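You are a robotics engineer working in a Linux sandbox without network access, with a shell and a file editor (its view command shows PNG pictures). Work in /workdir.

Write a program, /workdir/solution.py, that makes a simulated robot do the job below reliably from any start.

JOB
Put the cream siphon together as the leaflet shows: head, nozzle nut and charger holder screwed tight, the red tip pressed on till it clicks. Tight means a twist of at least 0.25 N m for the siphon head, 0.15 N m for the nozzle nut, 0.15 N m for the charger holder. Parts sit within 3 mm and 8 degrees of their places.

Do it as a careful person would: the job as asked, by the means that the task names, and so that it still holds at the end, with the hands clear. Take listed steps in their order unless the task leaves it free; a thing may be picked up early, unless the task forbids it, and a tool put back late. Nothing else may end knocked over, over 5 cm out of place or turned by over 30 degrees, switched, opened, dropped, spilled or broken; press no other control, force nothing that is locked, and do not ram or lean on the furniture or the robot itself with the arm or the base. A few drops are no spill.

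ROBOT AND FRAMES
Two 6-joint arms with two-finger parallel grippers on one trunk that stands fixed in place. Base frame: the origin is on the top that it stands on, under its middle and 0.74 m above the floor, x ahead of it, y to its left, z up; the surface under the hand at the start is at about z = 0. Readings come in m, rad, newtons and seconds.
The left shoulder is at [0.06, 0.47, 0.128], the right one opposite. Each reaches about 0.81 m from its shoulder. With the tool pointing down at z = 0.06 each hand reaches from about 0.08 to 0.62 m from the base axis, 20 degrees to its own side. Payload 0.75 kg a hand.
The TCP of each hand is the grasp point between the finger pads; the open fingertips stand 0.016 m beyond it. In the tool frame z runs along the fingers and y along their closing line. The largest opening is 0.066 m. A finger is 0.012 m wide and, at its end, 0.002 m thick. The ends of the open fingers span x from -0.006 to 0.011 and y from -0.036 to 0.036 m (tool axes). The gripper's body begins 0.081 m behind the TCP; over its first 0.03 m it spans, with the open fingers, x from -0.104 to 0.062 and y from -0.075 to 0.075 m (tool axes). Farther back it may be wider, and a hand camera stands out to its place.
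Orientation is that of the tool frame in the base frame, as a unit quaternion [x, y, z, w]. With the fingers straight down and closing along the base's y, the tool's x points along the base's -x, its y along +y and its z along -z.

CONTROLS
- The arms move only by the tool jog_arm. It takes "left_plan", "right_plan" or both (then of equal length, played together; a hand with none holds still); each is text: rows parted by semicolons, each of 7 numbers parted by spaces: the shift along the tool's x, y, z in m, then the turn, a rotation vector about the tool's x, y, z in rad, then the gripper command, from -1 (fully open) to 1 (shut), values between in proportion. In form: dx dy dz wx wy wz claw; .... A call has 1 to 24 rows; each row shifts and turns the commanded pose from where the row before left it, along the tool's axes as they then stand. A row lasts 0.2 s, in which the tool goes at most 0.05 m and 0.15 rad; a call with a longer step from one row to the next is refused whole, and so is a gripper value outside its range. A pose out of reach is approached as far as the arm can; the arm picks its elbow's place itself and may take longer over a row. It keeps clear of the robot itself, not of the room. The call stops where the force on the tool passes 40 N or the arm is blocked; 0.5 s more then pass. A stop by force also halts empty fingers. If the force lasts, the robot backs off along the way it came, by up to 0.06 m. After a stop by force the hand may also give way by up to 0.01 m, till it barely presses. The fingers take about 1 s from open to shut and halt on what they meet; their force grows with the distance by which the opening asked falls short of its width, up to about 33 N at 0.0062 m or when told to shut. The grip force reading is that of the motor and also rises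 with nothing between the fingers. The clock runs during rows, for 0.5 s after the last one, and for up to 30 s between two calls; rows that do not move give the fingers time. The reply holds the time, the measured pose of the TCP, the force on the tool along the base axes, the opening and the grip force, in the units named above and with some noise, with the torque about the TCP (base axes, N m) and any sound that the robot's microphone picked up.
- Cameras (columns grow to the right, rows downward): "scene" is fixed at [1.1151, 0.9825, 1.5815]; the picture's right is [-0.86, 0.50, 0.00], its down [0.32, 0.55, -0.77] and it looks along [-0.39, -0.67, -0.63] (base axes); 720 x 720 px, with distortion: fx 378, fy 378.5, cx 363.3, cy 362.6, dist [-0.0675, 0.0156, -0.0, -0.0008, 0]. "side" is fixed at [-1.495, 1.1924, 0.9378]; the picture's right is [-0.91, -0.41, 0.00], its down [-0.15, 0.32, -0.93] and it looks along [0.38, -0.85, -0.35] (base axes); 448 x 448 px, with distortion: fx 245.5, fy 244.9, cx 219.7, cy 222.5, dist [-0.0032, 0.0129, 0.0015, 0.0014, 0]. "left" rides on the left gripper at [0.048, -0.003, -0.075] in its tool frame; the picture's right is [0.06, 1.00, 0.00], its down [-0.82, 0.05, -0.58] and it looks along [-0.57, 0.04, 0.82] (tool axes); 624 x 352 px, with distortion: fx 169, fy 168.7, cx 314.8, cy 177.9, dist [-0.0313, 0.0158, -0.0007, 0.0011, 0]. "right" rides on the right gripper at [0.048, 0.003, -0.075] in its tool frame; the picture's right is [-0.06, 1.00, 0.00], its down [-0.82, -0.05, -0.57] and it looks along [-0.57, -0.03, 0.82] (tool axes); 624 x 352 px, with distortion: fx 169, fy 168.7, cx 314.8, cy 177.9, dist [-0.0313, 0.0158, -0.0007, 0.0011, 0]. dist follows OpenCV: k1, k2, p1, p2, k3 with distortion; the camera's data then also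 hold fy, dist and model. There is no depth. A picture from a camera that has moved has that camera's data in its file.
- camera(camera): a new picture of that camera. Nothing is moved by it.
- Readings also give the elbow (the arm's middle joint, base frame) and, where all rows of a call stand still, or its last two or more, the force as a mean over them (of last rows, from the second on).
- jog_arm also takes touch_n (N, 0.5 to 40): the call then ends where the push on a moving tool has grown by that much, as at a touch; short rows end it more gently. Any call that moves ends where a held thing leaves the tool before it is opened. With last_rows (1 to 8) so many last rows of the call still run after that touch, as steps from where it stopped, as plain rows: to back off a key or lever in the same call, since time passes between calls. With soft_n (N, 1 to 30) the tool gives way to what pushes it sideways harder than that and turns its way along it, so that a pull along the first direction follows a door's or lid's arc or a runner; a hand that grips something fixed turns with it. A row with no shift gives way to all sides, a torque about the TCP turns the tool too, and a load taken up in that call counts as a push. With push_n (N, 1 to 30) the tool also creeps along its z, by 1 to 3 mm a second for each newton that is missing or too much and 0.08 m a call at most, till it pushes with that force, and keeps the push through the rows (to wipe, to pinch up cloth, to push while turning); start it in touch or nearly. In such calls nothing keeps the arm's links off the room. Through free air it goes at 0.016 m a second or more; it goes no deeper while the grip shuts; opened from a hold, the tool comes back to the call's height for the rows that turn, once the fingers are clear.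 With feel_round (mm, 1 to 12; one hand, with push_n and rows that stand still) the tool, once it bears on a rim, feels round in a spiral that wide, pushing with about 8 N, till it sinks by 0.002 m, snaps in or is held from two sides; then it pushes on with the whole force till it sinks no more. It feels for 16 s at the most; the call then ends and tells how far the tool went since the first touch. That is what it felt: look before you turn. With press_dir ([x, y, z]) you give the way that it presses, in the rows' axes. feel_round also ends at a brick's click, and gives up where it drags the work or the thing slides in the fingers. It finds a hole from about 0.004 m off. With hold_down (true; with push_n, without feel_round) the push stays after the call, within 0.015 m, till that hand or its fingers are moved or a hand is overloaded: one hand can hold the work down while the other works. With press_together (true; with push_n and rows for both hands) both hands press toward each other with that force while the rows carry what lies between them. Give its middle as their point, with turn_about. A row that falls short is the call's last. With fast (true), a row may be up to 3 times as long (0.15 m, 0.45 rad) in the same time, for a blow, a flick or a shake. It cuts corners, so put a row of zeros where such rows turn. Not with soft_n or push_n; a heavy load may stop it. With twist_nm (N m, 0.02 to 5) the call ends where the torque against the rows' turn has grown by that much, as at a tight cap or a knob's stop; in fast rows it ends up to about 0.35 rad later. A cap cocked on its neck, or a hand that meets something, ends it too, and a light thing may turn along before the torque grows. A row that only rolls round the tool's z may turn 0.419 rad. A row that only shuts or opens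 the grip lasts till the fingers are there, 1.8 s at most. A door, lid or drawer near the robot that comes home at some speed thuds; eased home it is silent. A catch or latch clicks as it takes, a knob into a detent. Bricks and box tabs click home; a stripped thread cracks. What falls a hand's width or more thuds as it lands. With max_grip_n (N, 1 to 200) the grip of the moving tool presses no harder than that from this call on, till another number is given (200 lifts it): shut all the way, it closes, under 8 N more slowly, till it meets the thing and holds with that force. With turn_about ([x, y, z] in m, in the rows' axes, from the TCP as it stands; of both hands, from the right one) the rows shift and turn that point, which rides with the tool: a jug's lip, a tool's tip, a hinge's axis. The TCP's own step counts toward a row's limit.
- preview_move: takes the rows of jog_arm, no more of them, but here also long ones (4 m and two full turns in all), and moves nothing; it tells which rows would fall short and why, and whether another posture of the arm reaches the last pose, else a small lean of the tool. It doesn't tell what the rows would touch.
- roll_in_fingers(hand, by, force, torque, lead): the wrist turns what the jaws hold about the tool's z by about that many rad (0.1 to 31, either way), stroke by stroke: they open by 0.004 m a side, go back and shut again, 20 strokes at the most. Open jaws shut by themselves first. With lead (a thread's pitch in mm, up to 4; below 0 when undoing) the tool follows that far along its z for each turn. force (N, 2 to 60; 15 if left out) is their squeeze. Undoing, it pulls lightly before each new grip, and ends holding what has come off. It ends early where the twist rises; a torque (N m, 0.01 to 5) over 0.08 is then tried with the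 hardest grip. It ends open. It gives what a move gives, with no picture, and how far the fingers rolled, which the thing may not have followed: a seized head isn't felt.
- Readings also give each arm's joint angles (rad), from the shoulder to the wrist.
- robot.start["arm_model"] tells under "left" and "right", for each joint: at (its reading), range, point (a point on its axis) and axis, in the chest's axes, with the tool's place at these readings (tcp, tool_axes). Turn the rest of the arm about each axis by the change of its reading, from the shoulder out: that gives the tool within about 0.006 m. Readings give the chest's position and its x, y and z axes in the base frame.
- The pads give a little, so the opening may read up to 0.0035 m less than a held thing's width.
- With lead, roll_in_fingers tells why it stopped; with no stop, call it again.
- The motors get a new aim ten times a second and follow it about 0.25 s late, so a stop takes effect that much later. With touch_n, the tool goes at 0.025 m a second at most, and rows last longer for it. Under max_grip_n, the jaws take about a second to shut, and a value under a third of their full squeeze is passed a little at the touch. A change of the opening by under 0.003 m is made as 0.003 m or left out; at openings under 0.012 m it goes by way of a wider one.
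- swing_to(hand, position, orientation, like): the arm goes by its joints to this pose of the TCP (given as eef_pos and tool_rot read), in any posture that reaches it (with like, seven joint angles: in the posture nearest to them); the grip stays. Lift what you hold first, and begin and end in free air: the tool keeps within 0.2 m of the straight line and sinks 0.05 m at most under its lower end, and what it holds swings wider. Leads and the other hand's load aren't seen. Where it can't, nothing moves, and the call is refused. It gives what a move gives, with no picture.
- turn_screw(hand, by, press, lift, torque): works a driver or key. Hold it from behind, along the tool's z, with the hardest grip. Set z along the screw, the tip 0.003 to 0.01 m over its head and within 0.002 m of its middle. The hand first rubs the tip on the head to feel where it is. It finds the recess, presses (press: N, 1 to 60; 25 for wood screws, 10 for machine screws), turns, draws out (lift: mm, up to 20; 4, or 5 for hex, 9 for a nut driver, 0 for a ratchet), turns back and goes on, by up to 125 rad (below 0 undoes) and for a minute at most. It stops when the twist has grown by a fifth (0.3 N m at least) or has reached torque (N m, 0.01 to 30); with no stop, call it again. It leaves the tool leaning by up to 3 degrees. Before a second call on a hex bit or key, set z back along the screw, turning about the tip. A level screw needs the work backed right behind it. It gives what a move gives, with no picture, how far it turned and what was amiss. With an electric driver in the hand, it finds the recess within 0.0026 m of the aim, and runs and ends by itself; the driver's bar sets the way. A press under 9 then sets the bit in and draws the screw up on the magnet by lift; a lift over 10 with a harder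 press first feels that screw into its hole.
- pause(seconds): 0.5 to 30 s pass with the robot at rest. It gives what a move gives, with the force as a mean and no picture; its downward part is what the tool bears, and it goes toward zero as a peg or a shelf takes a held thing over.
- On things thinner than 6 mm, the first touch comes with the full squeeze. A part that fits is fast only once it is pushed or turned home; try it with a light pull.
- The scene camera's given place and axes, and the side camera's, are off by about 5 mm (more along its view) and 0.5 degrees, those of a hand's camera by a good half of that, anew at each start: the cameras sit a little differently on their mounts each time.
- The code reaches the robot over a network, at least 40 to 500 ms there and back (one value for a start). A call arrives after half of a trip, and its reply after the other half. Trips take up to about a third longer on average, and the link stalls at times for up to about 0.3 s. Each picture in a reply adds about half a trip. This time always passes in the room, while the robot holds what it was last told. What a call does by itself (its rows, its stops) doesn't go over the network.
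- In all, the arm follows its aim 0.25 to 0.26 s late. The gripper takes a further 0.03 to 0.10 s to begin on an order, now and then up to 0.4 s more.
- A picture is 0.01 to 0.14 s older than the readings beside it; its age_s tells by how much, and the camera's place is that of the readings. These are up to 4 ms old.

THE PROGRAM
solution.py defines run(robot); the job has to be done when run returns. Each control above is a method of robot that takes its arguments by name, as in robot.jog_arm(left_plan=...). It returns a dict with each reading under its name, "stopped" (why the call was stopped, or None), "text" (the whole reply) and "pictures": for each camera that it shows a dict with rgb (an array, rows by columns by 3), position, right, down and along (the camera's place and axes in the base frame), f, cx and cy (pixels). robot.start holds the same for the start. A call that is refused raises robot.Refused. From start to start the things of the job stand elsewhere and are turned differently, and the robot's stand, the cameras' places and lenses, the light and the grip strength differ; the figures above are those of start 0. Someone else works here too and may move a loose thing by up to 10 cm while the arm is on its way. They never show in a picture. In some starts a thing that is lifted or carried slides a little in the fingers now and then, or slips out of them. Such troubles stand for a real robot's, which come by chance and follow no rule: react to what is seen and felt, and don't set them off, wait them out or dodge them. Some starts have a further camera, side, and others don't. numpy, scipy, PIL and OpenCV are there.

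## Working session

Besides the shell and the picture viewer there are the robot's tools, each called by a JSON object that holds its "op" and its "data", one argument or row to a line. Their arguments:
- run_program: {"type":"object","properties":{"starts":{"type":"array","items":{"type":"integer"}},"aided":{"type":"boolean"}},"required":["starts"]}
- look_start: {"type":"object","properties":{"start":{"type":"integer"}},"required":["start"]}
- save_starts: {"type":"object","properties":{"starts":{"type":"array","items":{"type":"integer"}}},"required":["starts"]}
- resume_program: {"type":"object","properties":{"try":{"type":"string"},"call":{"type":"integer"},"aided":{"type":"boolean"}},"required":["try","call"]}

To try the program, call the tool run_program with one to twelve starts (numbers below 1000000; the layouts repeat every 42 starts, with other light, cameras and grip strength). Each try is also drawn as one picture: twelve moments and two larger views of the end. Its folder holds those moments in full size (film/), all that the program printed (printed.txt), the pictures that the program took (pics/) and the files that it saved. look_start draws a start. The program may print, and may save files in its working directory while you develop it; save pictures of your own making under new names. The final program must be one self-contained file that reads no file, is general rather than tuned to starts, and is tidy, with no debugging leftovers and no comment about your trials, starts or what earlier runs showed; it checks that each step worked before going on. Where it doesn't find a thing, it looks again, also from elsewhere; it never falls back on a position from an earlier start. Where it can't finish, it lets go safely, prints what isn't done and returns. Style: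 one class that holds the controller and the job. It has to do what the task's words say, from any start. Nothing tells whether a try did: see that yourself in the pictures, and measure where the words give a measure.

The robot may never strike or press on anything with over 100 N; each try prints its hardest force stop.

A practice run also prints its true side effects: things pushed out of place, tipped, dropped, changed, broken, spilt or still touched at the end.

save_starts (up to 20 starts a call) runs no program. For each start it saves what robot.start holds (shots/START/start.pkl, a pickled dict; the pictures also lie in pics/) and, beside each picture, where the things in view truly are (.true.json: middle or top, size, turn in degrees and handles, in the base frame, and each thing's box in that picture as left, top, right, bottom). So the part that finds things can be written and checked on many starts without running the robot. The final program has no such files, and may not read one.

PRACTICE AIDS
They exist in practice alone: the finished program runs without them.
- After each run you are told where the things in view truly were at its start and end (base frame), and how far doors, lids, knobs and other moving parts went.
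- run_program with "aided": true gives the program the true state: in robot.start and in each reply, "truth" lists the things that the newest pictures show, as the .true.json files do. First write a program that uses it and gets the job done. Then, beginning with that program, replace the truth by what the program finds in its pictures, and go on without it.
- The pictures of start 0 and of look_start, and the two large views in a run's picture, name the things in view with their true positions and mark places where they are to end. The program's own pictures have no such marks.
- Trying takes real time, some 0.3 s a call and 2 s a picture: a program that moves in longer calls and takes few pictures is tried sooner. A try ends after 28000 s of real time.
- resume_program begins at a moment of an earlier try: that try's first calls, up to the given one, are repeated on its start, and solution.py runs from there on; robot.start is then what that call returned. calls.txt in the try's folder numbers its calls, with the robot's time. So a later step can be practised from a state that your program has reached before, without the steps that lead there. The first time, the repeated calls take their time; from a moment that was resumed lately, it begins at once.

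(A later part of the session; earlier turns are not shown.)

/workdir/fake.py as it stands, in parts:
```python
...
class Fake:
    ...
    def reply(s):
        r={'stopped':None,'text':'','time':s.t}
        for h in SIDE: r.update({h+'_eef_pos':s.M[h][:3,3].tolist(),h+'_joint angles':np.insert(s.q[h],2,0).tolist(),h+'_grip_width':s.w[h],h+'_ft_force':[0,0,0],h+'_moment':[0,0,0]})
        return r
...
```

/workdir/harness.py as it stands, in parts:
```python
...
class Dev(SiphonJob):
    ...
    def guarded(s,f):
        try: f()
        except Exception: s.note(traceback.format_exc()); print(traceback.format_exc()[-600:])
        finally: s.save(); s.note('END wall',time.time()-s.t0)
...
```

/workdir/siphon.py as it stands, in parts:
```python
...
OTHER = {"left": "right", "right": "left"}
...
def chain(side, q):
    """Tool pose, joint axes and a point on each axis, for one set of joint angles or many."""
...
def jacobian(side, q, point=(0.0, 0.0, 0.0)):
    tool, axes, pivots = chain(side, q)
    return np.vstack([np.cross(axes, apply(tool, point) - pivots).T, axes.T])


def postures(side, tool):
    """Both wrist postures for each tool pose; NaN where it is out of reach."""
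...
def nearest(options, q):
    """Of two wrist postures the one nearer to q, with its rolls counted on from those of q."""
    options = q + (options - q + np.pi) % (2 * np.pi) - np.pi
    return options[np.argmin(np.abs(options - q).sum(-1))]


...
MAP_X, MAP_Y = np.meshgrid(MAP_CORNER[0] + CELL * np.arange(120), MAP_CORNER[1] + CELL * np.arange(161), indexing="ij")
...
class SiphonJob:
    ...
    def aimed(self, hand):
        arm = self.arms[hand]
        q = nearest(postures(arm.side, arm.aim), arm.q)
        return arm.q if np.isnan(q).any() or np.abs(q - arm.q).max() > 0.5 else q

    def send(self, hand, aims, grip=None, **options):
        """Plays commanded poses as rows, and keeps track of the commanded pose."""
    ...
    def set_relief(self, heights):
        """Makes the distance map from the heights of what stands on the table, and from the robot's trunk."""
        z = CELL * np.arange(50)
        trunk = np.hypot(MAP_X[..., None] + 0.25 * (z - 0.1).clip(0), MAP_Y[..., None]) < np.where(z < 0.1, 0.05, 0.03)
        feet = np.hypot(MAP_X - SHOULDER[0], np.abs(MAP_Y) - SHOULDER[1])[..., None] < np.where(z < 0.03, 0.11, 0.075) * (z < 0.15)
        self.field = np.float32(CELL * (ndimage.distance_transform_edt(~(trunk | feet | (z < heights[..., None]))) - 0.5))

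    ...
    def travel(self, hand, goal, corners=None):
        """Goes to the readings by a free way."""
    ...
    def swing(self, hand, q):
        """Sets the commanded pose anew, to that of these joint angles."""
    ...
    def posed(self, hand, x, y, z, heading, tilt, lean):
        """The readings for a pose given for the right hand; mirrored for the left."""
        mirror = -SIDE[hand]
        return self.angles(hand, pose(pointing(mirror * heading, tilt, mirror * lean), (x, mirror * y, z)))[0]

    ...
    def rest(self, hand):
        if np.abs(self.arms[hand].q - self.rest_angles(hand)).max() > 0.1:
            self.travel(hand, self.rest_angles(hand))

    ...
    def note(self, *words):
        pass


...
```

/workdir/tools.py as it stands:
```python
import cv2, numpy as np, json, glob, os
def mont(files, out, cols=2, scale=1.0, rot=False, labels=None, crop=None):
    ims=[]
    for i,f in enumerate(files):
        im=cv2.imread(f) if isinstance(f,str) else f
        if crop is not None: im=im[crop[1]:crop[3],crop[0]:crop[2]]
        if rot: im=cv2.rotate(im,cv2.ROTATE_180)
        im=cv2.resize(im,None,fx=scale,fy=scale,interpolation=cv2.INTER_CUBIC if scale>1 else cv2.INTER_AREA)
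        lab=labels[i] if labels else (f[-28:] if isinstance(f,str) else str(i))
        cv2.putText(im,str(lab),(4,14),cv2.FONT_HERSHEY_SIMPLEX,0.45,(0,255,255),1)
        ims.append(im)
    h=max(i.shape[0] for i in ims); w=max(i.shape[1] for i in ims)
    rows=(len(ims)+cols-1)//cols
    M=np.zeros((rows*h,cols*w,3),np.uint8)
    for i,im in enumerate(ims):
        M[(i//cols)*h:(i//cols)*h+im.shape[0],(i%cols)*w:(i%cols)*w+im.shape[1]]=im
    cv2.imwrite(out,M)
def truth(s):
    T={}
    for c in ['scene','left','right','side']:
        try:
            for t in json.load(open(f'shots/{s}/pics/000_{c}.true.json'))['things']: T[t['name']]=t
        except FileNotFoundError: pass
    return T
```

View /workdir/v/a.png

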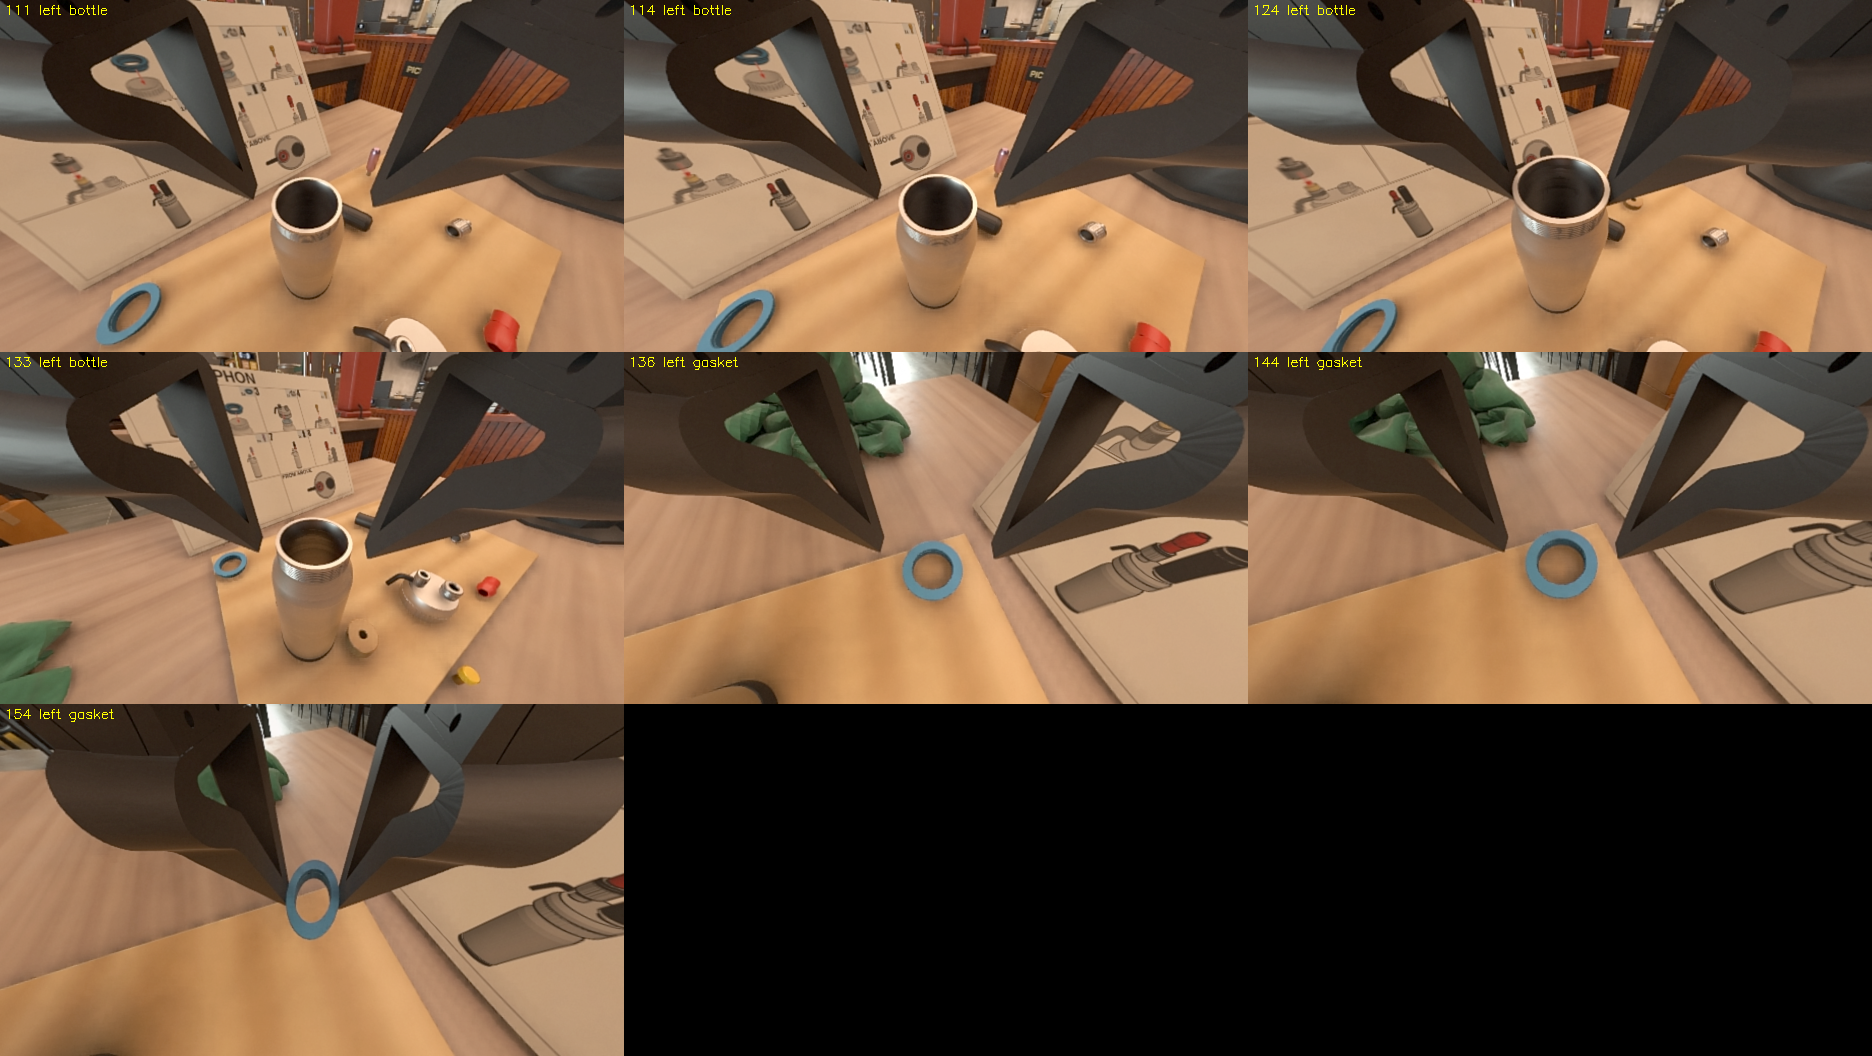

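```bash
cd /workdir && cat > t11.py <<'E'
from show import *
import sys
np.set_printoptions(precision=1)
C=pickle.load(open(sys.argv[1]+'/calls.pkl','rb')); h=sys.argv[2]
D=[];T=[]
for (n,name,k,r,aims,st),nxt in zip(C,C[1:]):
    if name=='camera' or h+'_plan' not in k: continue
    q=st[h][0]; aim=nxt[4][h]; qa=nearest(postures(SIDE[h],aim),q); J=jacobian(SIDE[h],q); tau=J.T@np.r_[r[h+'_ft_force'],r[h+'_moment']]
    D.append(qa-q); T.append(tau); print(n,len(k[h+'_plan'].split(';')),'d',(qa-q)*1000,'tau',np.round(tau,2).tolist(),'play',nxt[5][h][1]*1000 if nxt[1]=='camera' else '',np.array(r[h+'_ft_force']),(chain(SIDE[h],q)[0][:3,3])*1000)
D=np.array(D);T=np.array(T)
for i in range(6): print(i,np.polyfit(D[:,i],T[:,i],1),np.corrcoef(D[:,i],T[:,i])[0,1])
E
python t11.py runs/008_start0 left
```

```text
109 1 d [ 14.6  -9.9   5.9 -10.6   2.9  14.2] tau [-0.01, -0.31, -2.1, -0.07, -1.09, 0.02] play  [ 4.4 -1.2  4.5] [243.9 421.2 280.6]
110 16 d [  4.    3.    4.9  -2.4 -19.3   6.2] tau [-0.08, 1.42, 3.3, 0.03, 2.37, 0.0] play [-2.3  8.6 -0.5  1.  -1.  -1. ] [-5.3  9.2 -3.5] [333.4   8.7 184.7]
112 3 d [-3.   7.4 10.5  2.2 -9.2 -0.8] tau [0.07, -1.65, -1.6, -0.02, -0.52, 0.02] play  [ 1.2 -2.4  3.6] [340.4   3.5 175.5]
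113 1 d [-3.3 -6.1  9.3  2.9 -8.7 -0. ] tau [0.4, 0.71, 1.51, 0.11, 0.91, -0.06] play [-3.   2.1  1.3  1.   1.  -0.6] [-3.1  3.9 -2. ] [341.3   6.1 174.7]
115 4 d [ -2.4   5.3  20.1   5.7 -15.3  -1.4] tau [0.13, -1.62, -1.54, -0.04, -0.48, -0.01] play  [ 1.1 -2.3  3.4] [346.5   1.1 154.1]
116 1 d [  4.4   4.8  18.3  -0.1 -10.    3.2] tau [-0.36, -1.98, -1.96, -0.16, -0.67, 0.01] play  [ 2.3 -2.6  4.1] [344.7   1.2 150.8]
117 1 d [  2.8 -13.9   8.2   0.9  -8.1   5.3] tau [-0.88, 0.73, 0.94, -0.26, 0.42, -0.04] play  [ 0.3  2.8 -1.6] [344.1   1.8 149.7]
118 1 d [ -2.8 -26.5   4.3  -2.   -6.    4.2] tau [0.06, 0.18, -1.44, 0.01, -1.22, -0.03] play  [ 3.7 -6.2  0.3] [344.2   1.6 149.8]
119 1 d [ -2.7 -27.8   3.2  -4.   -5.2   2.1] tau [-0.21, 2.2, 2.12, -0.06, 0.71, -0.03] play  [-1.4  3.2 -4.5] [344.6   1.4 150.8]
120 1 d [ -0.7 -28.7   3.7  -2.3  -9.6   1.4] tau [0.18, 2.08, 1.99, 0.13, 0.65, 0.02] play  [-2.   2.6 -4.3] [345.3   2.7 151.3]
121 1 d [  2.  -29.3   7.9   1.1  -9.2   1. ] tau [0.18, 0.18, -1.15, 0.12, -0.97, 0.06] play  [ 2.7 -5.3  0.3] [345.    0.4 153.1]
122 1 d [  1.5 -29.4   8.    0.9  -9.1   1. ] tau [-0.06, 0.12, 0.01, -0.06, -0.02, -0.01] play  [ 0.3 -0.3 -0.1] [344.8   0.3 153.1]
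123 6 d [  2.7   2.9 -19.1   0.7  10.7   2.8] tau [0.2, 3.38, 4.4, 0.13, 2.27, -0.02] play [ 3.  15.  -3.   0.9  1.  -0.1] [-5.9  9.1 -7.6] [344.3   1.1 181.6]
125 7 d [  1.5 -33.4   5.4  -5.5  -5.7  12.7] tau [0.11, 1.45, -1.63, 0.02, -1.66, 0.02] play  [ 5.7 -8.2 -1.6] [313.8 129.3 186. ]
126 10 d [ 3.8  7.8  4.4 -7.9 -2.7  9.9] tau [0.12, -0.01, -0.09, 0.07, 0.08, 0.01] play  [ 0.  -0.5  0.5] [311.1 130.  163.5]
127 1 d [  2.1   7.6   8.  -10.8  -5.9  11.2] tau [0.06, 0.08, 0.08, 0.06, 0.14, 0.05] play  [-0.2 -0.2  0.2] [312.5 131.6 159.9]
128 3 d [  0.9   7.5  13.6  -8.9 -10.7  12.7] tau [0.42, -2.74, -2.6, 0.2, -0.3, 0.05] play  [ 0.  -1.9  7.5] [313.1 131.4 153.5]
129 3 d [ 0.3 19.4 23.8 -8.1 -8.1  4.2] tau [0.21, -7.31, -6.52, 0.11, -1.08, 0.02] play  [ 0.9 -2.  18.2] [315.1 129.1 154.1]
130 3 d [-0.1 31.1 28.7 -8.5 -6.   6.7] tau [0.26, -10.57, -8.63, 0.11, -1.17, 0.03] play  [-0.4 -0.5 25.8] [316.  127.7 153. ]
131 1 d [-0.8 31.2 28.8 -6.7 -5.9  4.7] tau [-0.39, -0.37, -0.3, -0.2, -0.07, -0.04] play  [0.8 0.6 0.8] [316.1 127.7 153.1]
132 8 d [  6.5  21.9 -77.1  -9.2  86.    7.2] tau [0.15, 1.88, 1.67, 0.05, 0.17, 0.0] play [ 3.  -4.6 -3.  -1.   1.   1. ] [-0.4 -0.1 -5.1] [303.3 143.2 170. ]
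134 1 d [  5.9  21.6 -73.3  -7.5  84.    7.2] tau [-0.28, 1.75, 1.69, -0.05, 0.25, 0.02] play  [ 0.2  0.9 -4.8] [303.7 142.7 171.1]
135 19 d [  4.2  37.4 -44.5 -26.7  61.   23.7] tau [0.41, 1.13, 2.96, 0.04, 1.89, -0.05] play [-0.9 13.1  3.  -1.  -1.   1. ] [-8.2  5.6 -1.4] [462.8 151.2  76.6]
137 4 d [  8.4  32.9 -19.1 -29.7  48.6  16.1] tau [0.34, -1.24, -0.86, 0.15, -0.11, -0.04] play  [ 0.2 -0.9  2.4] [463.9 151.5  58.3]
138 1 d [  5.8  28.  -18.7 -25.9  51.2  10.3] tau [-0.23, -1.61, -1.71, -0.06, -0.54, 0.01] play  [ 3.1 -1.9  3. ] [460.9 153.4  53.6]
139 1 d [  1.9   4.  -25.8 -25.   54.8   8.5] tau [0.51, -0.51, -2.56, 0.18, -1.74, 0.0] play  [ 6.9 -6.7 -0.1] [460.3 155.2  51.3]
140 1 d [  8.3   1.3 -33.3 -25.3  56.7   9.8] tau [-0.23, 1.0, 0.48, -0.1, -0.14, -0.02] play  [ 0.4  0.3 -2.2] [460.1 155.2  51.2]
141 1 d [  8.7  -1.3 -38.4 -24.9  58.1  12.5] tau [-0.47, 1.05, 0.14, -0.19, -0.31, 0.01] play  [ 2.1 -0.5 -2.2] [459.9 155.1  51.1]
142 1 d [  9.   -4.7 -38.1 -24.6  54.   13.7] tau [-0.2, 1.73, 1.35, -0.12, 0.18, -0.02] play  [-1.2  1.5 -3.5] [460.3 154.9  52.3]
143 1 d [  8.9  -6.6 -37.1 -24.5  54.   15. ] tau [0.23, 0.98, 0.09, 0.01, -0.34, -0.07] play [  3.  -15.   -2.4   1.   -1.    1. ] [ 1.4 -1.5 -2.1] [461.  154.   53.3]
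145 4 d [  8.4  27.   -8.4 -30.4  39.9  17.7] tau [-0.47, -1.52, -1.64, -0.1, -0.53, 0.02] play  [ 3.3 -1.5  2.7] [463.3 150.4  38.2]
146 1 d [  2.3  25.6  -5.8 -27.1  45.7  19.7] tau [0.36, -1.38, -1.43, 0.18, -0.41, 0.0] play  [ 1.9 -2.4  2.5] [461.9 153.4  29.9]
147 1 d [  2.3   9.9  -8.6 -24.2  50.6  16.4] tau [-0.23, -0.98, -1.9, -0.04, -1.19, 0.03] play  [ 4.3 -2.9  0.6] [460.7 154.4  28.4]
148 1 d [  4.3  -5.5 -17.1 -24.3  53.5  13.9] tau [0.05, -0.45, -2.34, -0.03, -1.72, -0.03] play  [ 6.4 -5.1 -0.9] [459.7 154.4  28. ]
149 1 d [  2.   -6.8 -21.  -26.   54.4  11.6] tau [-0.18, -0.49, -2.25, -0.14, -1.46, -0.02] play  [ 6.7 -4.8 -0.3] [459.3 154.4  28. ]
150 1 d [  2.9  -7.8 -24.9 -28.5  55.   11. ] tau [0.69, 0.98, -0.43, 0.25, -0.85, 0.04] play  [ 2.  -3.4 -2.9] [459.6 154.9  28.1]
151 1 d [  9.2  -8.9 -28.5 -29.7  55.2  15. ] tau [0.16, 0.93, -0.57, 0.03, -0.79, -0.03] play  [ 3.4 -3.  -2.5] [459.6 154.9  28.1]
152 1 d [  9.2  -8.4 -28.5 -29.7  55.   19. ] tau [-0.4, -0.22, -0.92, -0.14, -0.6, -0.02] play  [ 3.1 -1.4 -0.1] [459.6 154.9  28.4]
153 6 d [  9.2 -10.1 -39.5 -30.   60.6  20.2] tau [0.18, 2.1, 1.54, 0.04, 0.16, -0.0] play [  3. -15.  -3.  -1.   1.   1.] [-1.6  0.8 -4.3] [458.  156.   59.4]
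0 [-16.5   0.1] -0.22031680140298893
1 [-56.2  -0.1] -0.4341415415528624
2 [-41.8  -1. ] -0.44390744519114694
3 [-0.1  0. ] -0.012537706504073712
4 [-3.4 -0.2] -0.11687509844280634
5 [-0.4  0. ] -0.07951830189074952
```

```bash
cd /workdir && python - <<'E'
import pickle
C=pickle.load(open('runs/008_start0/calls.pkl','rb'))
for n,name,k,r,a,s in C:
    if n in (122,130,131,132): print(n,k,'\n',r['text'][:700],'\n')
E
cat > solution.py <<'E'
import sys; sys.path.insert(0,'/workdir')
from harness import *
def run(robot):
    j=Dev(robot)
    def job():
        out=[]
        for hand,spot in (('left',(0.3,-0.14,0.2,0.6,0.1,0)),('right',(0.3,-0.2,0.24,1.0,1.1,0))):
            arm=j.arms[hand]; j.set_relief(MAP_X*0); j.rest(OTHER[hand]); j.travel(hand,j.posed(hand,*spot)); base=j.aimed(hand).copy()
            for i,d in enumerate((0.0015,0.006,0.004,0.003,0.003,0.003)):
                for k in [*range(1,7),*range(5,-7,-1),*range(-5,1),0]:
                    q=base.copy(); q[i]+=k*d; r=j.send(hand,[chain(arm.side,q)[0]]); out.append((hand,i,q-base,arm.q-base,r[hand+'_ft_force'],base))
        pickle.dump(out,open('id.pkl','wb'))
    j.guarded(job)
E
```

```text
122 {'left_plan': '0.000000 0.000000 0.000000 0.000000 0.000000 0.000000 1.000000', 'max_grip_n': 200} 
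 time: 292.2
left_eef_pos: [0.3448, 0.0002, 0.1531]
left_tool_rot: [0.452, 0.882, -0.055, 0.12]
left_ft_force: [0.3, -0.3, -0.1]
left_mean force: [1.83, -2.3, 0.04]
left_moment: [0.07, -0.01, 0.0]
left_grip_width: 0.0476
left_grip_force: 32.3
left_joint angles: [1.038, 0.508, 0.0, 1.112, -0.038, 1.26, 0.098]
left_elbow: [0.1611, 0.2991, 0.361]
right_eef_pos: [0.2378, -0.414, 0.283]
right_tool_rot: [-0.122, 0.992, 0.037, 0.007]
right_ft_force: [3.9, 1.4, 3.0]
right_mean force: [4.14, 1.41, 3.34]
right_moment: [0.02, -0.16, -0.04]
right_grip_width: 0.0661
right_grip_force: 0.1
right_joint angles: [0.227, -0.565, 0.0, 1.904, 0.073, 1.782, -0.002]
right_elbow: [-0.048, -0.495, 0.4131]
left joints 

130 {'left_plan': '0.000542 0.000076 0.002545 -0.000557 -0.001293 -0.001410 1.000000; 0.000802 -0.000053 0.002533 0.000087 0.000025 0.000125 1.000000; 0.000802 -0.000053 0.002533 0.000088 0.000025 0.000124 1.000000'} 
 time: 305.5
left_eef_pos: [0.316, 0.1278, 0.153]
left_tool_rot: [0.426, 0.891, -0.062, 0.144]
left_ft_force: [-0.4, -0.5, 25.8]
left_moment: [0.28, 0.38, 0.0]
left_grip_width: 0.0476
left_grip_force: 33.0
left_joint angles: [0.941, 0.059, 0.0, 1.785, -0.031, 0.984, 0.061]
left_elbow: [0.105, 0.408, 0.424]
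right_eef_pos: [0.2378, -0.414, 0.2829]
right_tool_rot: [-0.122, 0.992, 0.037, 0.007]
right_ft_force: [3.8, 1.5, 3.3]
right_moment: [-0.03, -0.13, -0.04]
right_grip_width: 0.0661
right_grip_force: 0.1
right_joint angles: [0.227, -0.565, 0.0, 1.904, 0.073, 1.782, -0.002]
right_elbow: [-0.048, -0.495, 0.4131]
left joints allow a turn about the tool's z of: [2.967, -2.967]
chest position: [-0. 

131 {'left_plan': '0.000000 0.000000 0.000000 0.000000 0.000000 0.000000 -0.806061'} 
 time: 307.6
left_eef_pos: [0.316, 0.1277, 0.1531]
left_tool_rot: [0.426, 0.891, -0.062, 0.144]
left_ft_force: [0.8, 0.6, 0.8]
left_mean force: [0.28, 0.13, 1.04]
left_moment: [-0.01, -0.03, -0.04]
left_grip_width: 0.0598
left_grip_force: 0.0
left_joint angles: [0.941, 0.059, 0.0, 1.785, -0.033, 0.984, 0.063]
left_elbow: [0.105, 0.408, 0.424]
left hand out of reach, approached as far as the arm can: row 1 (row 1: the arm can't take that pose from this posture; short by 0.0 m and 0.052 rad)
right_eef_pos: [0.2378, -0.414, 0.2829]
right_tool_rot: [-0.122, 0.992, 0.037, 0.007]
right_ft_force: [3.9, 1.1, 2.6]
right_mean force: [3.81, 1.16, 3.02]
right_moment: [0.01, -0.14, 0.01]
right_grip_width: 

132 {'left_plan': '-0.004936 -0.001776 -0.018821 0.004113 -0.035620 0.003125 -0.806061; -0.000090 -0.000653 -0.004974 0.000392 -0.000068 0.002194 -0.806061; -0.000113 0.000070 -0.004955 -0.000109 -0.000037 -0.000161 -0.806061; -0.000114 0.000070 -0.004955 -0.000108 -0.000035 -0.000163 -0.806061; -0.000114 0.000070 -0.004956 -0.000106 -0.000034 -0.000165 -0.806061; -0.000115 0.000070 -0.004957 -0.000104 -0.000032 -0.000167 -0.806061; -0.000115 0.000070 -0.004958 -0.000102 -0.000030 -0.000169 -0.806061; -0.000116 0.000070 -0.004958 -0.000100 -0.000028 -0.000171 -0.806061'} 
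 time: 310.1
left_eef_pos: [0.3033, 0.1431, 0.17]
left_tool_rot: [0.427, 0.889, -0.067, 0.149]
left_ft_force: [-0.4, -0.1, -5.1]
left_moment: [-0.13, -0.14, 0.01]
left_grip_width: 0.0598
left_grip_force: 0.1
left_joint angles: [0.942, -0.026, 0.0, 1.833, -0.028, 1.009, 0.058]
left_elbow: [0.09, 0.428, 0.4289]
right_eef_pos: [0.2378, -0.414, 0.2829]
right_tool_rot: [-0.122, 0.992, 0.037, 0.007]
right_ft_force: [2.7, 1.5, 2.9]
right_moment: [0.0, -0.15, 0.01]
right_grip_width: 0.0661
right_grip_force: 0.1
right_joint angles: [0.227, -0.565, 0.0, 1.904, 0.073, 1.782, -0.002]
right_elbow: [-0.048, -0.495, 0.4131]
left joints allow a turn about the tool's z of: [2.967, -2.967]
chest position: [-0. 
```

{"op": "run_program", "data": {
  "starts": [0,1]
}}

```text
start 0: the program ran to its end; ended at 341 s after 304 calls; force stops 0; side effects: none; picture: runs/009_start0/film.png
truly, at the start (base frame, m): siphon bottle middle [0.345, 0.006, 0.08], turned 127.0 degrees; head gasket middle [0.459, 0.153, 0.016], turned -120.0 degrees; valve piston middle [0.177, 0.066, 0.013], turned 128.0 degrees; gas charger middle [0.367, -0.209, 0.042], turned -59.0 degrees; siphon head middle [0.236, 0.008, 0.033], turned -165.0 degrees; nozzle nut middle [0.22, -0.08, 0.022], turned -169.0 degrees; charger holder middle [0.347, -0.087, 0.024], turned -78.0 degrees; tulip tip middle [0.17, -0.073, 0.019], turned -107.0 degrees; siphon parts board middle [0.302, -0.035, 0.014], turned -106.0 degrees; siphon leaflet middle [0.597, -0.032, 0.133], turned -100.0 degrees
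truly, at the end (base frame, m): siphon bottle middle [0.345, 0.006, 0.08], turned 127.0 degrees; head gasket middle [0.459, 0.153, 0.016], turned -120.0 degrees; valve piston middle [0.177, 0.066, 0.013], turned 128.0 degrees; gas charger middle [0.367, -0.209, 0.042], turned -59.0 degrees; siphon head middle [0.236, 0.008, 0.033], turned -165.0 degrees; nozzle nut middle [0.22, -0.08, 0.022], turned -169.0 degrees; charger holder middle [0.347, -0.087, 0.024], turned -78.0 degrees; tulip tip middle [0.17, -0.073, 0.019], turned -107.0 degrees; siphon parts board middle [0.302, -0.035, 0.014], turned -106.0 degrees; green staff t-shirt middle [0.458, 0.451, 0.04], its own corners (two of the hem, then the upper outer ends) [[0.504, 0.334, 0.002], [0.343, 0.486, 0.002], [0.345, 0.468, 0.019], [0.51, 0.444, 0.001]], the middle of its top edge [0.395, 0.518, 0.011], 14% lying open; siphon leaflet middle [0.597, -0.032, 0.133], turned -100.0 degrees

start 1: the program ran to its end; ended at 255 s after 304 calls; force stops 0; side effects: none; picture: runs/009_start1/film.png
truly, at the start (base frame, m): siphon bottle middle [0.384, 0.072, 0.08], turned -73.0 degrees; head gasket middle [0.178, 0.285, 0.011], turned -144.0 degrees; valve piston middle [0.209, 0.176, 0.023], turned -135.0 degrees; gas charger middle [0.517, -0.172, 0.042], turned 103.0 degrees; siphon head middle [0.227, 0.064, 0.033], turned -158.0 degrees; nozzle nut middle [0.293, 0.003, 0.021], turned 155.0 degrees; charger holder middle [0.357, -0.126, 0.023], turned 51.0 degrees; tulip tip middle [0.24, 0.187, 0.019], turned 103.0 degrees; siphon parts board middle [0.35, 0.045, 0.014], turned -82.0 degrees; siphon leaflet middle [0.606, 0.084, 0.133], turned -82.0 degrees; green staff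 t-shirt middle [0.354, 0.501, 0.04], its own corners (two of the hem, then the upper outer ends) [[0.431, 0.402, 0.002], [0.233, 0.501, 0.002], [0.241, 0.485, 0.019], [0.406, 0.509, 0.001]], the middle of its top edge [0.274, 0.547, 0.011], 14% lying open
truly, at the end (base frame, m): siphon bottle middle [0.384, 0.072, 0.08], turned -73.0 degrees; head gasket middle [0.178, 0.285, 0.011], turned -144.0 degrees; valve piston middle [0.209, 0.176, 0.023], turned -135.0 degrees; gas charger middle [0.517, -0.172, 0.042], turned 103.0 degrees; siphon head middle [0.227, 0.064, 0.033], turned -158.0 degrees; nozzle nut middle [0.293, 0.003, 0.021], turned 155.0 degrees; charger holder middle [0.357, -0.126, 0.023], turned 51.0 degrees; tulip tip middle [0.24, 0.187, 0.019], turned 103.0 degrees; green staff t-shirt middle [0.354, 0.501, 0.04], its own corners (two of the hem, then the upper outer ends) [[0.431, 0.402, 0.002], [0.233, 0.501, 0.002], [0.241, 0.485, 0.019], [0.406, 0.509, 0.001]], the middle of its top edge [0.274, 0.547, 0.011], 14% lying open; siphon parts board middle [0.35, 0.045, 0.014], turned -82.0 degrees; siphon leaflet middle [0.606, 0.084, 0.133], turned -82.0 degrees
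```

```bash
cd /workdir && cat > plot.py <<'E'
import cv2,numpy as np
COL=[(255,80,80),(80,220,80),(80,80,255),(0,220,220),(220,0,220),(220,220,0)]
def plot(series,w=300,h=220,text='',lim=None):
    im=np.full((h,w,3),30,np.uint8); xs=np.concatenate([s[0] for s in series]); ys=np.concatenate([s[1] for s in series])
    x0,x1=xs.min(),xs.max(); y0,y1=lim or (ys.min(),ys.max())
    for i,s in enumerate(series):
        p=np.c_[10+(w-20)*(s[0]-x0)/(x1-x0+1e-9),h-10-(h-30)*(s[1]-y0)/(y1-y0+1e-9)].astype(np.int32); c=s[2] if len(s)>2 else COL[i%6]
        cv2.polylines(im,[p],False,c,1,cv2.LINE_AA); [cv2.circle(im,tuple(a),2,c,-1) for a in p]
    cv2.putText(im,'%s y[%.3g,%.3g]'%(text,y0,y1),(3,12),0,0.4,(255,255,255),1); return im
E
python - <<'E'
import sys; sys.path.insert(0,'/workdir')
from show import *; from plot import *
ims=[]
for r in (0,1):
    O=pickle.load(open(f'runs/009_start{r}/id.pkl','rb'))
    for h in ('left','right'):
        for i in range(6):
            R=[o for o in O if o[0]==h and o[1]==i]; a=np.array([o[2] for o in R])*1000; q=np.array([o[3] for o in R])*1000; t=np.arange(len(a))*1.
            ims.append(plot([(t,q[:,k]-(q[0,k] if k!=i else 0)) for k in range(6)]+[(t,a[:,i],(255,255,255))],text=f'{r} {h} q{i+1}'))
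        print(R[0][5])
mont(ims,'v/a.png',cols=6,labels=['']*99)
E
```

```text
[ 0.9563  0.088   1.5433 -0.0369  1.404   0.3619]
[ 0.7126 -0.5062  2.3902  0.9443  0.334  -1.0564]
[ 0.9623  0.118   1.543  -0.0347  1.405   0.3626]
[ 0.7209 -0.5065  2.3898  0.9376  0.335  -1.0514]
```

View /workdir/v/a.png

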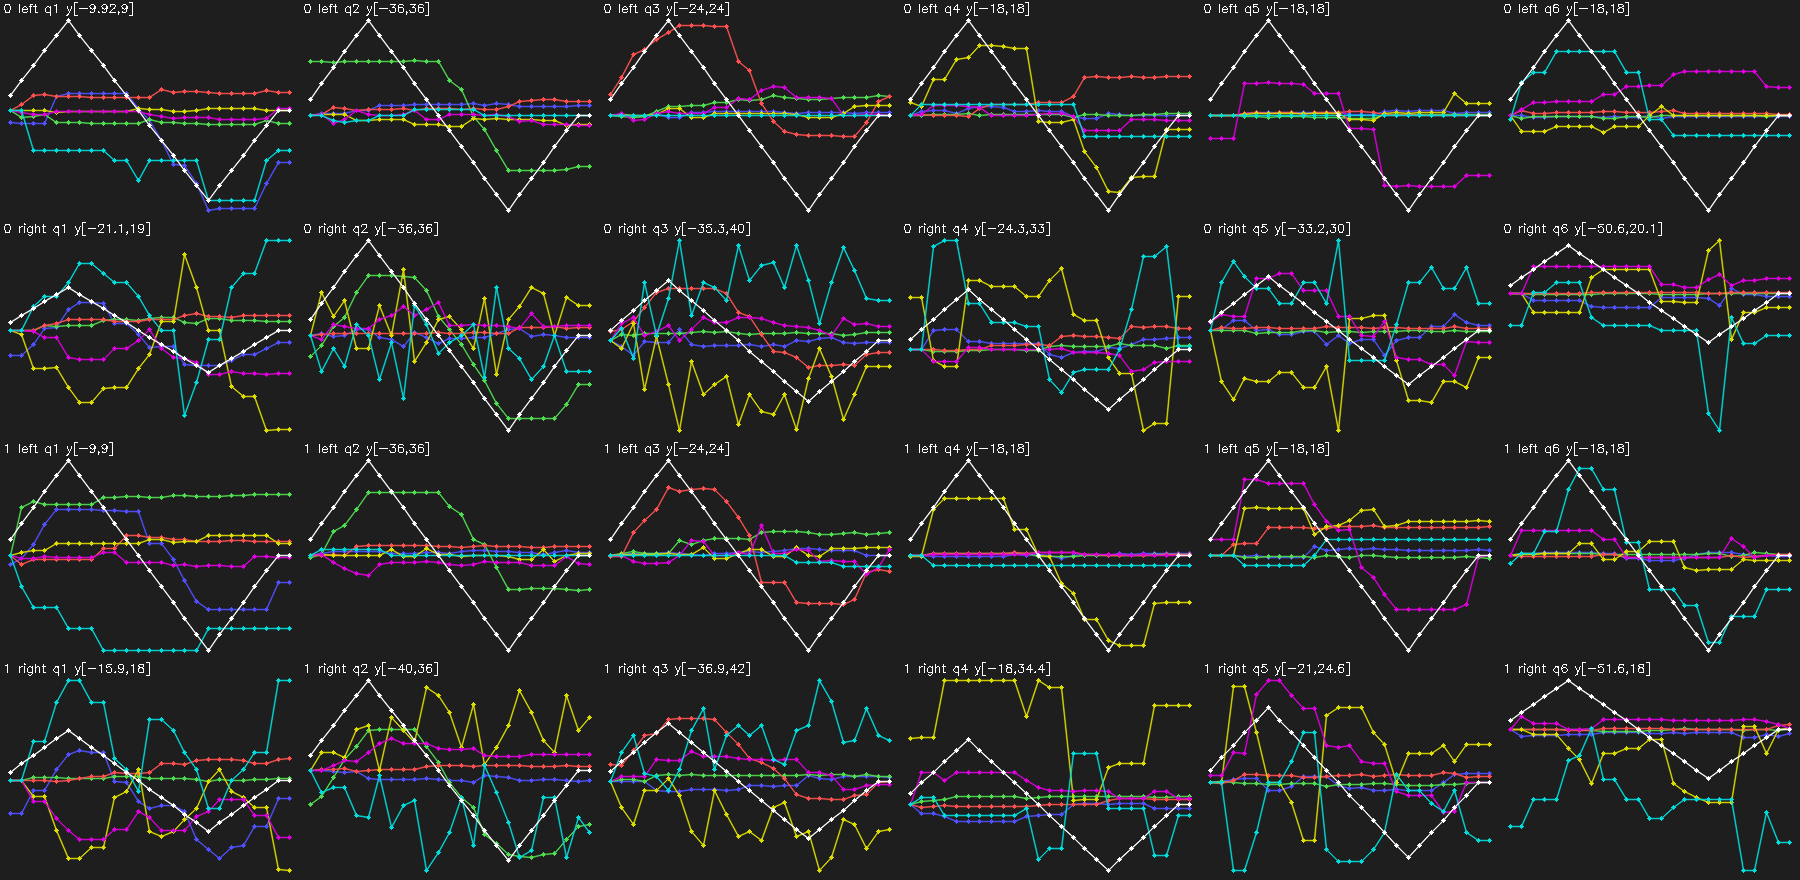

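```bash
cd /workdir && python - <<'E'
s=open('solution.py').read()
s=s.replace("r=j.send(hand,[chain(arm.side,q)[0]]);","j.swing(hand,q); r=j.reply;")
s=s.replace("base=j.aimed(hand).copy()","base=j.aimed(hand).copy(); j.swing(hand,base); j.note(j.reply['text'])")
open('solution.py','w').write(s)
E
cat > t12.py <<'E'
from show import *; from plot import *
import sys
ims=[]
for run in sys.argv[1:]:
    O=pickle.load(open(f'{run}/id.pkl','rb'))
    for h in ('left','right'):
        for i in range(6):
            R=[o for o in O if o[0]==h and o[1]==i]; a=np.array([o[2] for o in R])*1000; q=np.array([o[3] for o in R])*1000; t=np.arange(len(a))*1.
            ims.append(plot([(t,q[:,k]-(q[0,k] if k!=i else 0)) for k in range(6)]+[(t,a[:,i],(255,255,255))],text=f'{run[5:]} {h} q{i+1}'))
        for i in range(6):
            R=[o for o in O if o[0]==h and o[1]==i]; b=R[0][5]; P=lambda k:(chain(SIDE[h],b+np.array([o[k] for o in R]))[0][:,:3,3]-chain(SIDE[h],b)[0][:3,3])*1000
            a,q=P(2),P(3); ims.append(plot([(t,q[:,k]-q[0,k]) for k in range(3)]+[(t,a[:,k],tuple(c//2 for c in COL[k])) for k in range(3)],text='xyz'))
mont(ims,'v/a.png',cols=6,labels=['']*99)
E
```

```text
(no output)
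```

{"op": "run_program", "data": {
  "starts": [0],
  "aided": true
}}

```text
start 0: the program ran to its end; ended at 342 s after 306 calls; force stops 0; side effects: none; picture: runs/010_start0/film.png
truly, at the start (base frame, m): siphon bottle middle [0.345, 0.006, 0.08], turned 127.0 degrees; head gasket middle [0.459, 0.153, 0.016], turned -120.0 degrees; valve piston middle [0.177, 0.066, 0.013], turned 128.0 degrees; gas charger middle [0.367, -0.209, 0.042], turned -59.0 degrees; siphon head middle [0.236, 0.008, 0.033], turned -165.0 degrees; nozzle nut middle [0.22, -0.08, 0.022], turned -169.0 degrees; charger holder middle [0.347, -0.087, 0.024], turned -78.0 degrees; tulip tip middle [0.17, -0.073, 0.019], turned -107.0 degrees; siphon parts board middle [0.302, -0.035, 0.014], turned -106.0 degrees; siphon leaflet middle [0.597, -0.032, 0.133], turned -100.0 degrees
truly, at the end (base frame, m): siphon bottle middle [0.345, 0.006, 0.08], turned 127.0 degrees; head gasket middle [0.459, 0.153, 0.016], turned -120.0 degrees; valve piston middle [0.177, 0.066, 0.013], turned 128.0 degrees; gas charger middle [0.367, -0.209, 0.042], turned -59.0 degrees; siphon head middle [0.236, 0.008, 0.033], turned -165.0 degrees; nozzle nut middle [0.22, -0.08, 0.022], turned -169.0 degrees; charger holder middle [0.347, -0.087, 0.024], turned -78.0 degrees; tulip tip middle [0.17, -0.073, 0.019], turned -107.0 degrees; siphon parts board middle [0.302, -0.035, 0.014], turned -106.0 degrees; green staff t-shirt middle [0.458, 0.451, 0.04], its own corners (two of the hem, then the upper outer ends) [[0.504, 0.334, 0.002], [0.343, 0.486, 0.002], [0.345, 0.468, 0.019], [0.51, 0.444, 0.001]], the middle of its top edge [0.395, 0.518, 0.011], 14% lying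 open; siphon leaflet middle [0.597, -0.032, 0.133], turned -100.0 degrees
```

```bash
cd /workdir && python t12.py runs/009_start0 runs/010_start0; head -c 600 runs/010_start0/log.txt; sed -n 5,12p runs/010_start0/calls.txt
```

```text
[3 6s cpu1] time: 6.4
left_eef_pos: [0.3017, 0.1412, 0.1978]
left_tool_rot: [0.293, 0.955, -0.013, 0.045]
left_ft_force: [2.1, -2.4, 2.0]
left_moment: [-0.09, -0.01, 0.01]
left_grip_width: 0.0661
left_grip_force: 0.1
left_joint angles: [0.955, 0.108, 0.0, 1.539, -0.035, 1.408, 0.363]
left_elbow: [0.113, 0.395, 0.42]
right_eef_pos: [0.2389, -0.4222, 0.2817]
right_tool_rot: [-0.148, 0.989, 0.006, 0.006]
right_ft_force: [4.0, 2.0, 3.3]
right_moment: [0.0, -0.11, -0.03]
right_grip_width: 0.0661
right_grip_force: 0.1
right_joint angles: [0.25, -0.564, 0.0, 1.906, 0.01, 1.787, -0.047]
right_elbow: [5 8.6 s swing_to
6 9.7 s swing_to
7 10.8 s swing_to
8 11.9 s swing_to
9 12.9 s swing_to
10 14.0 s swing_to
11 15.1 s swing_to
12 16.2 s swing_to
```

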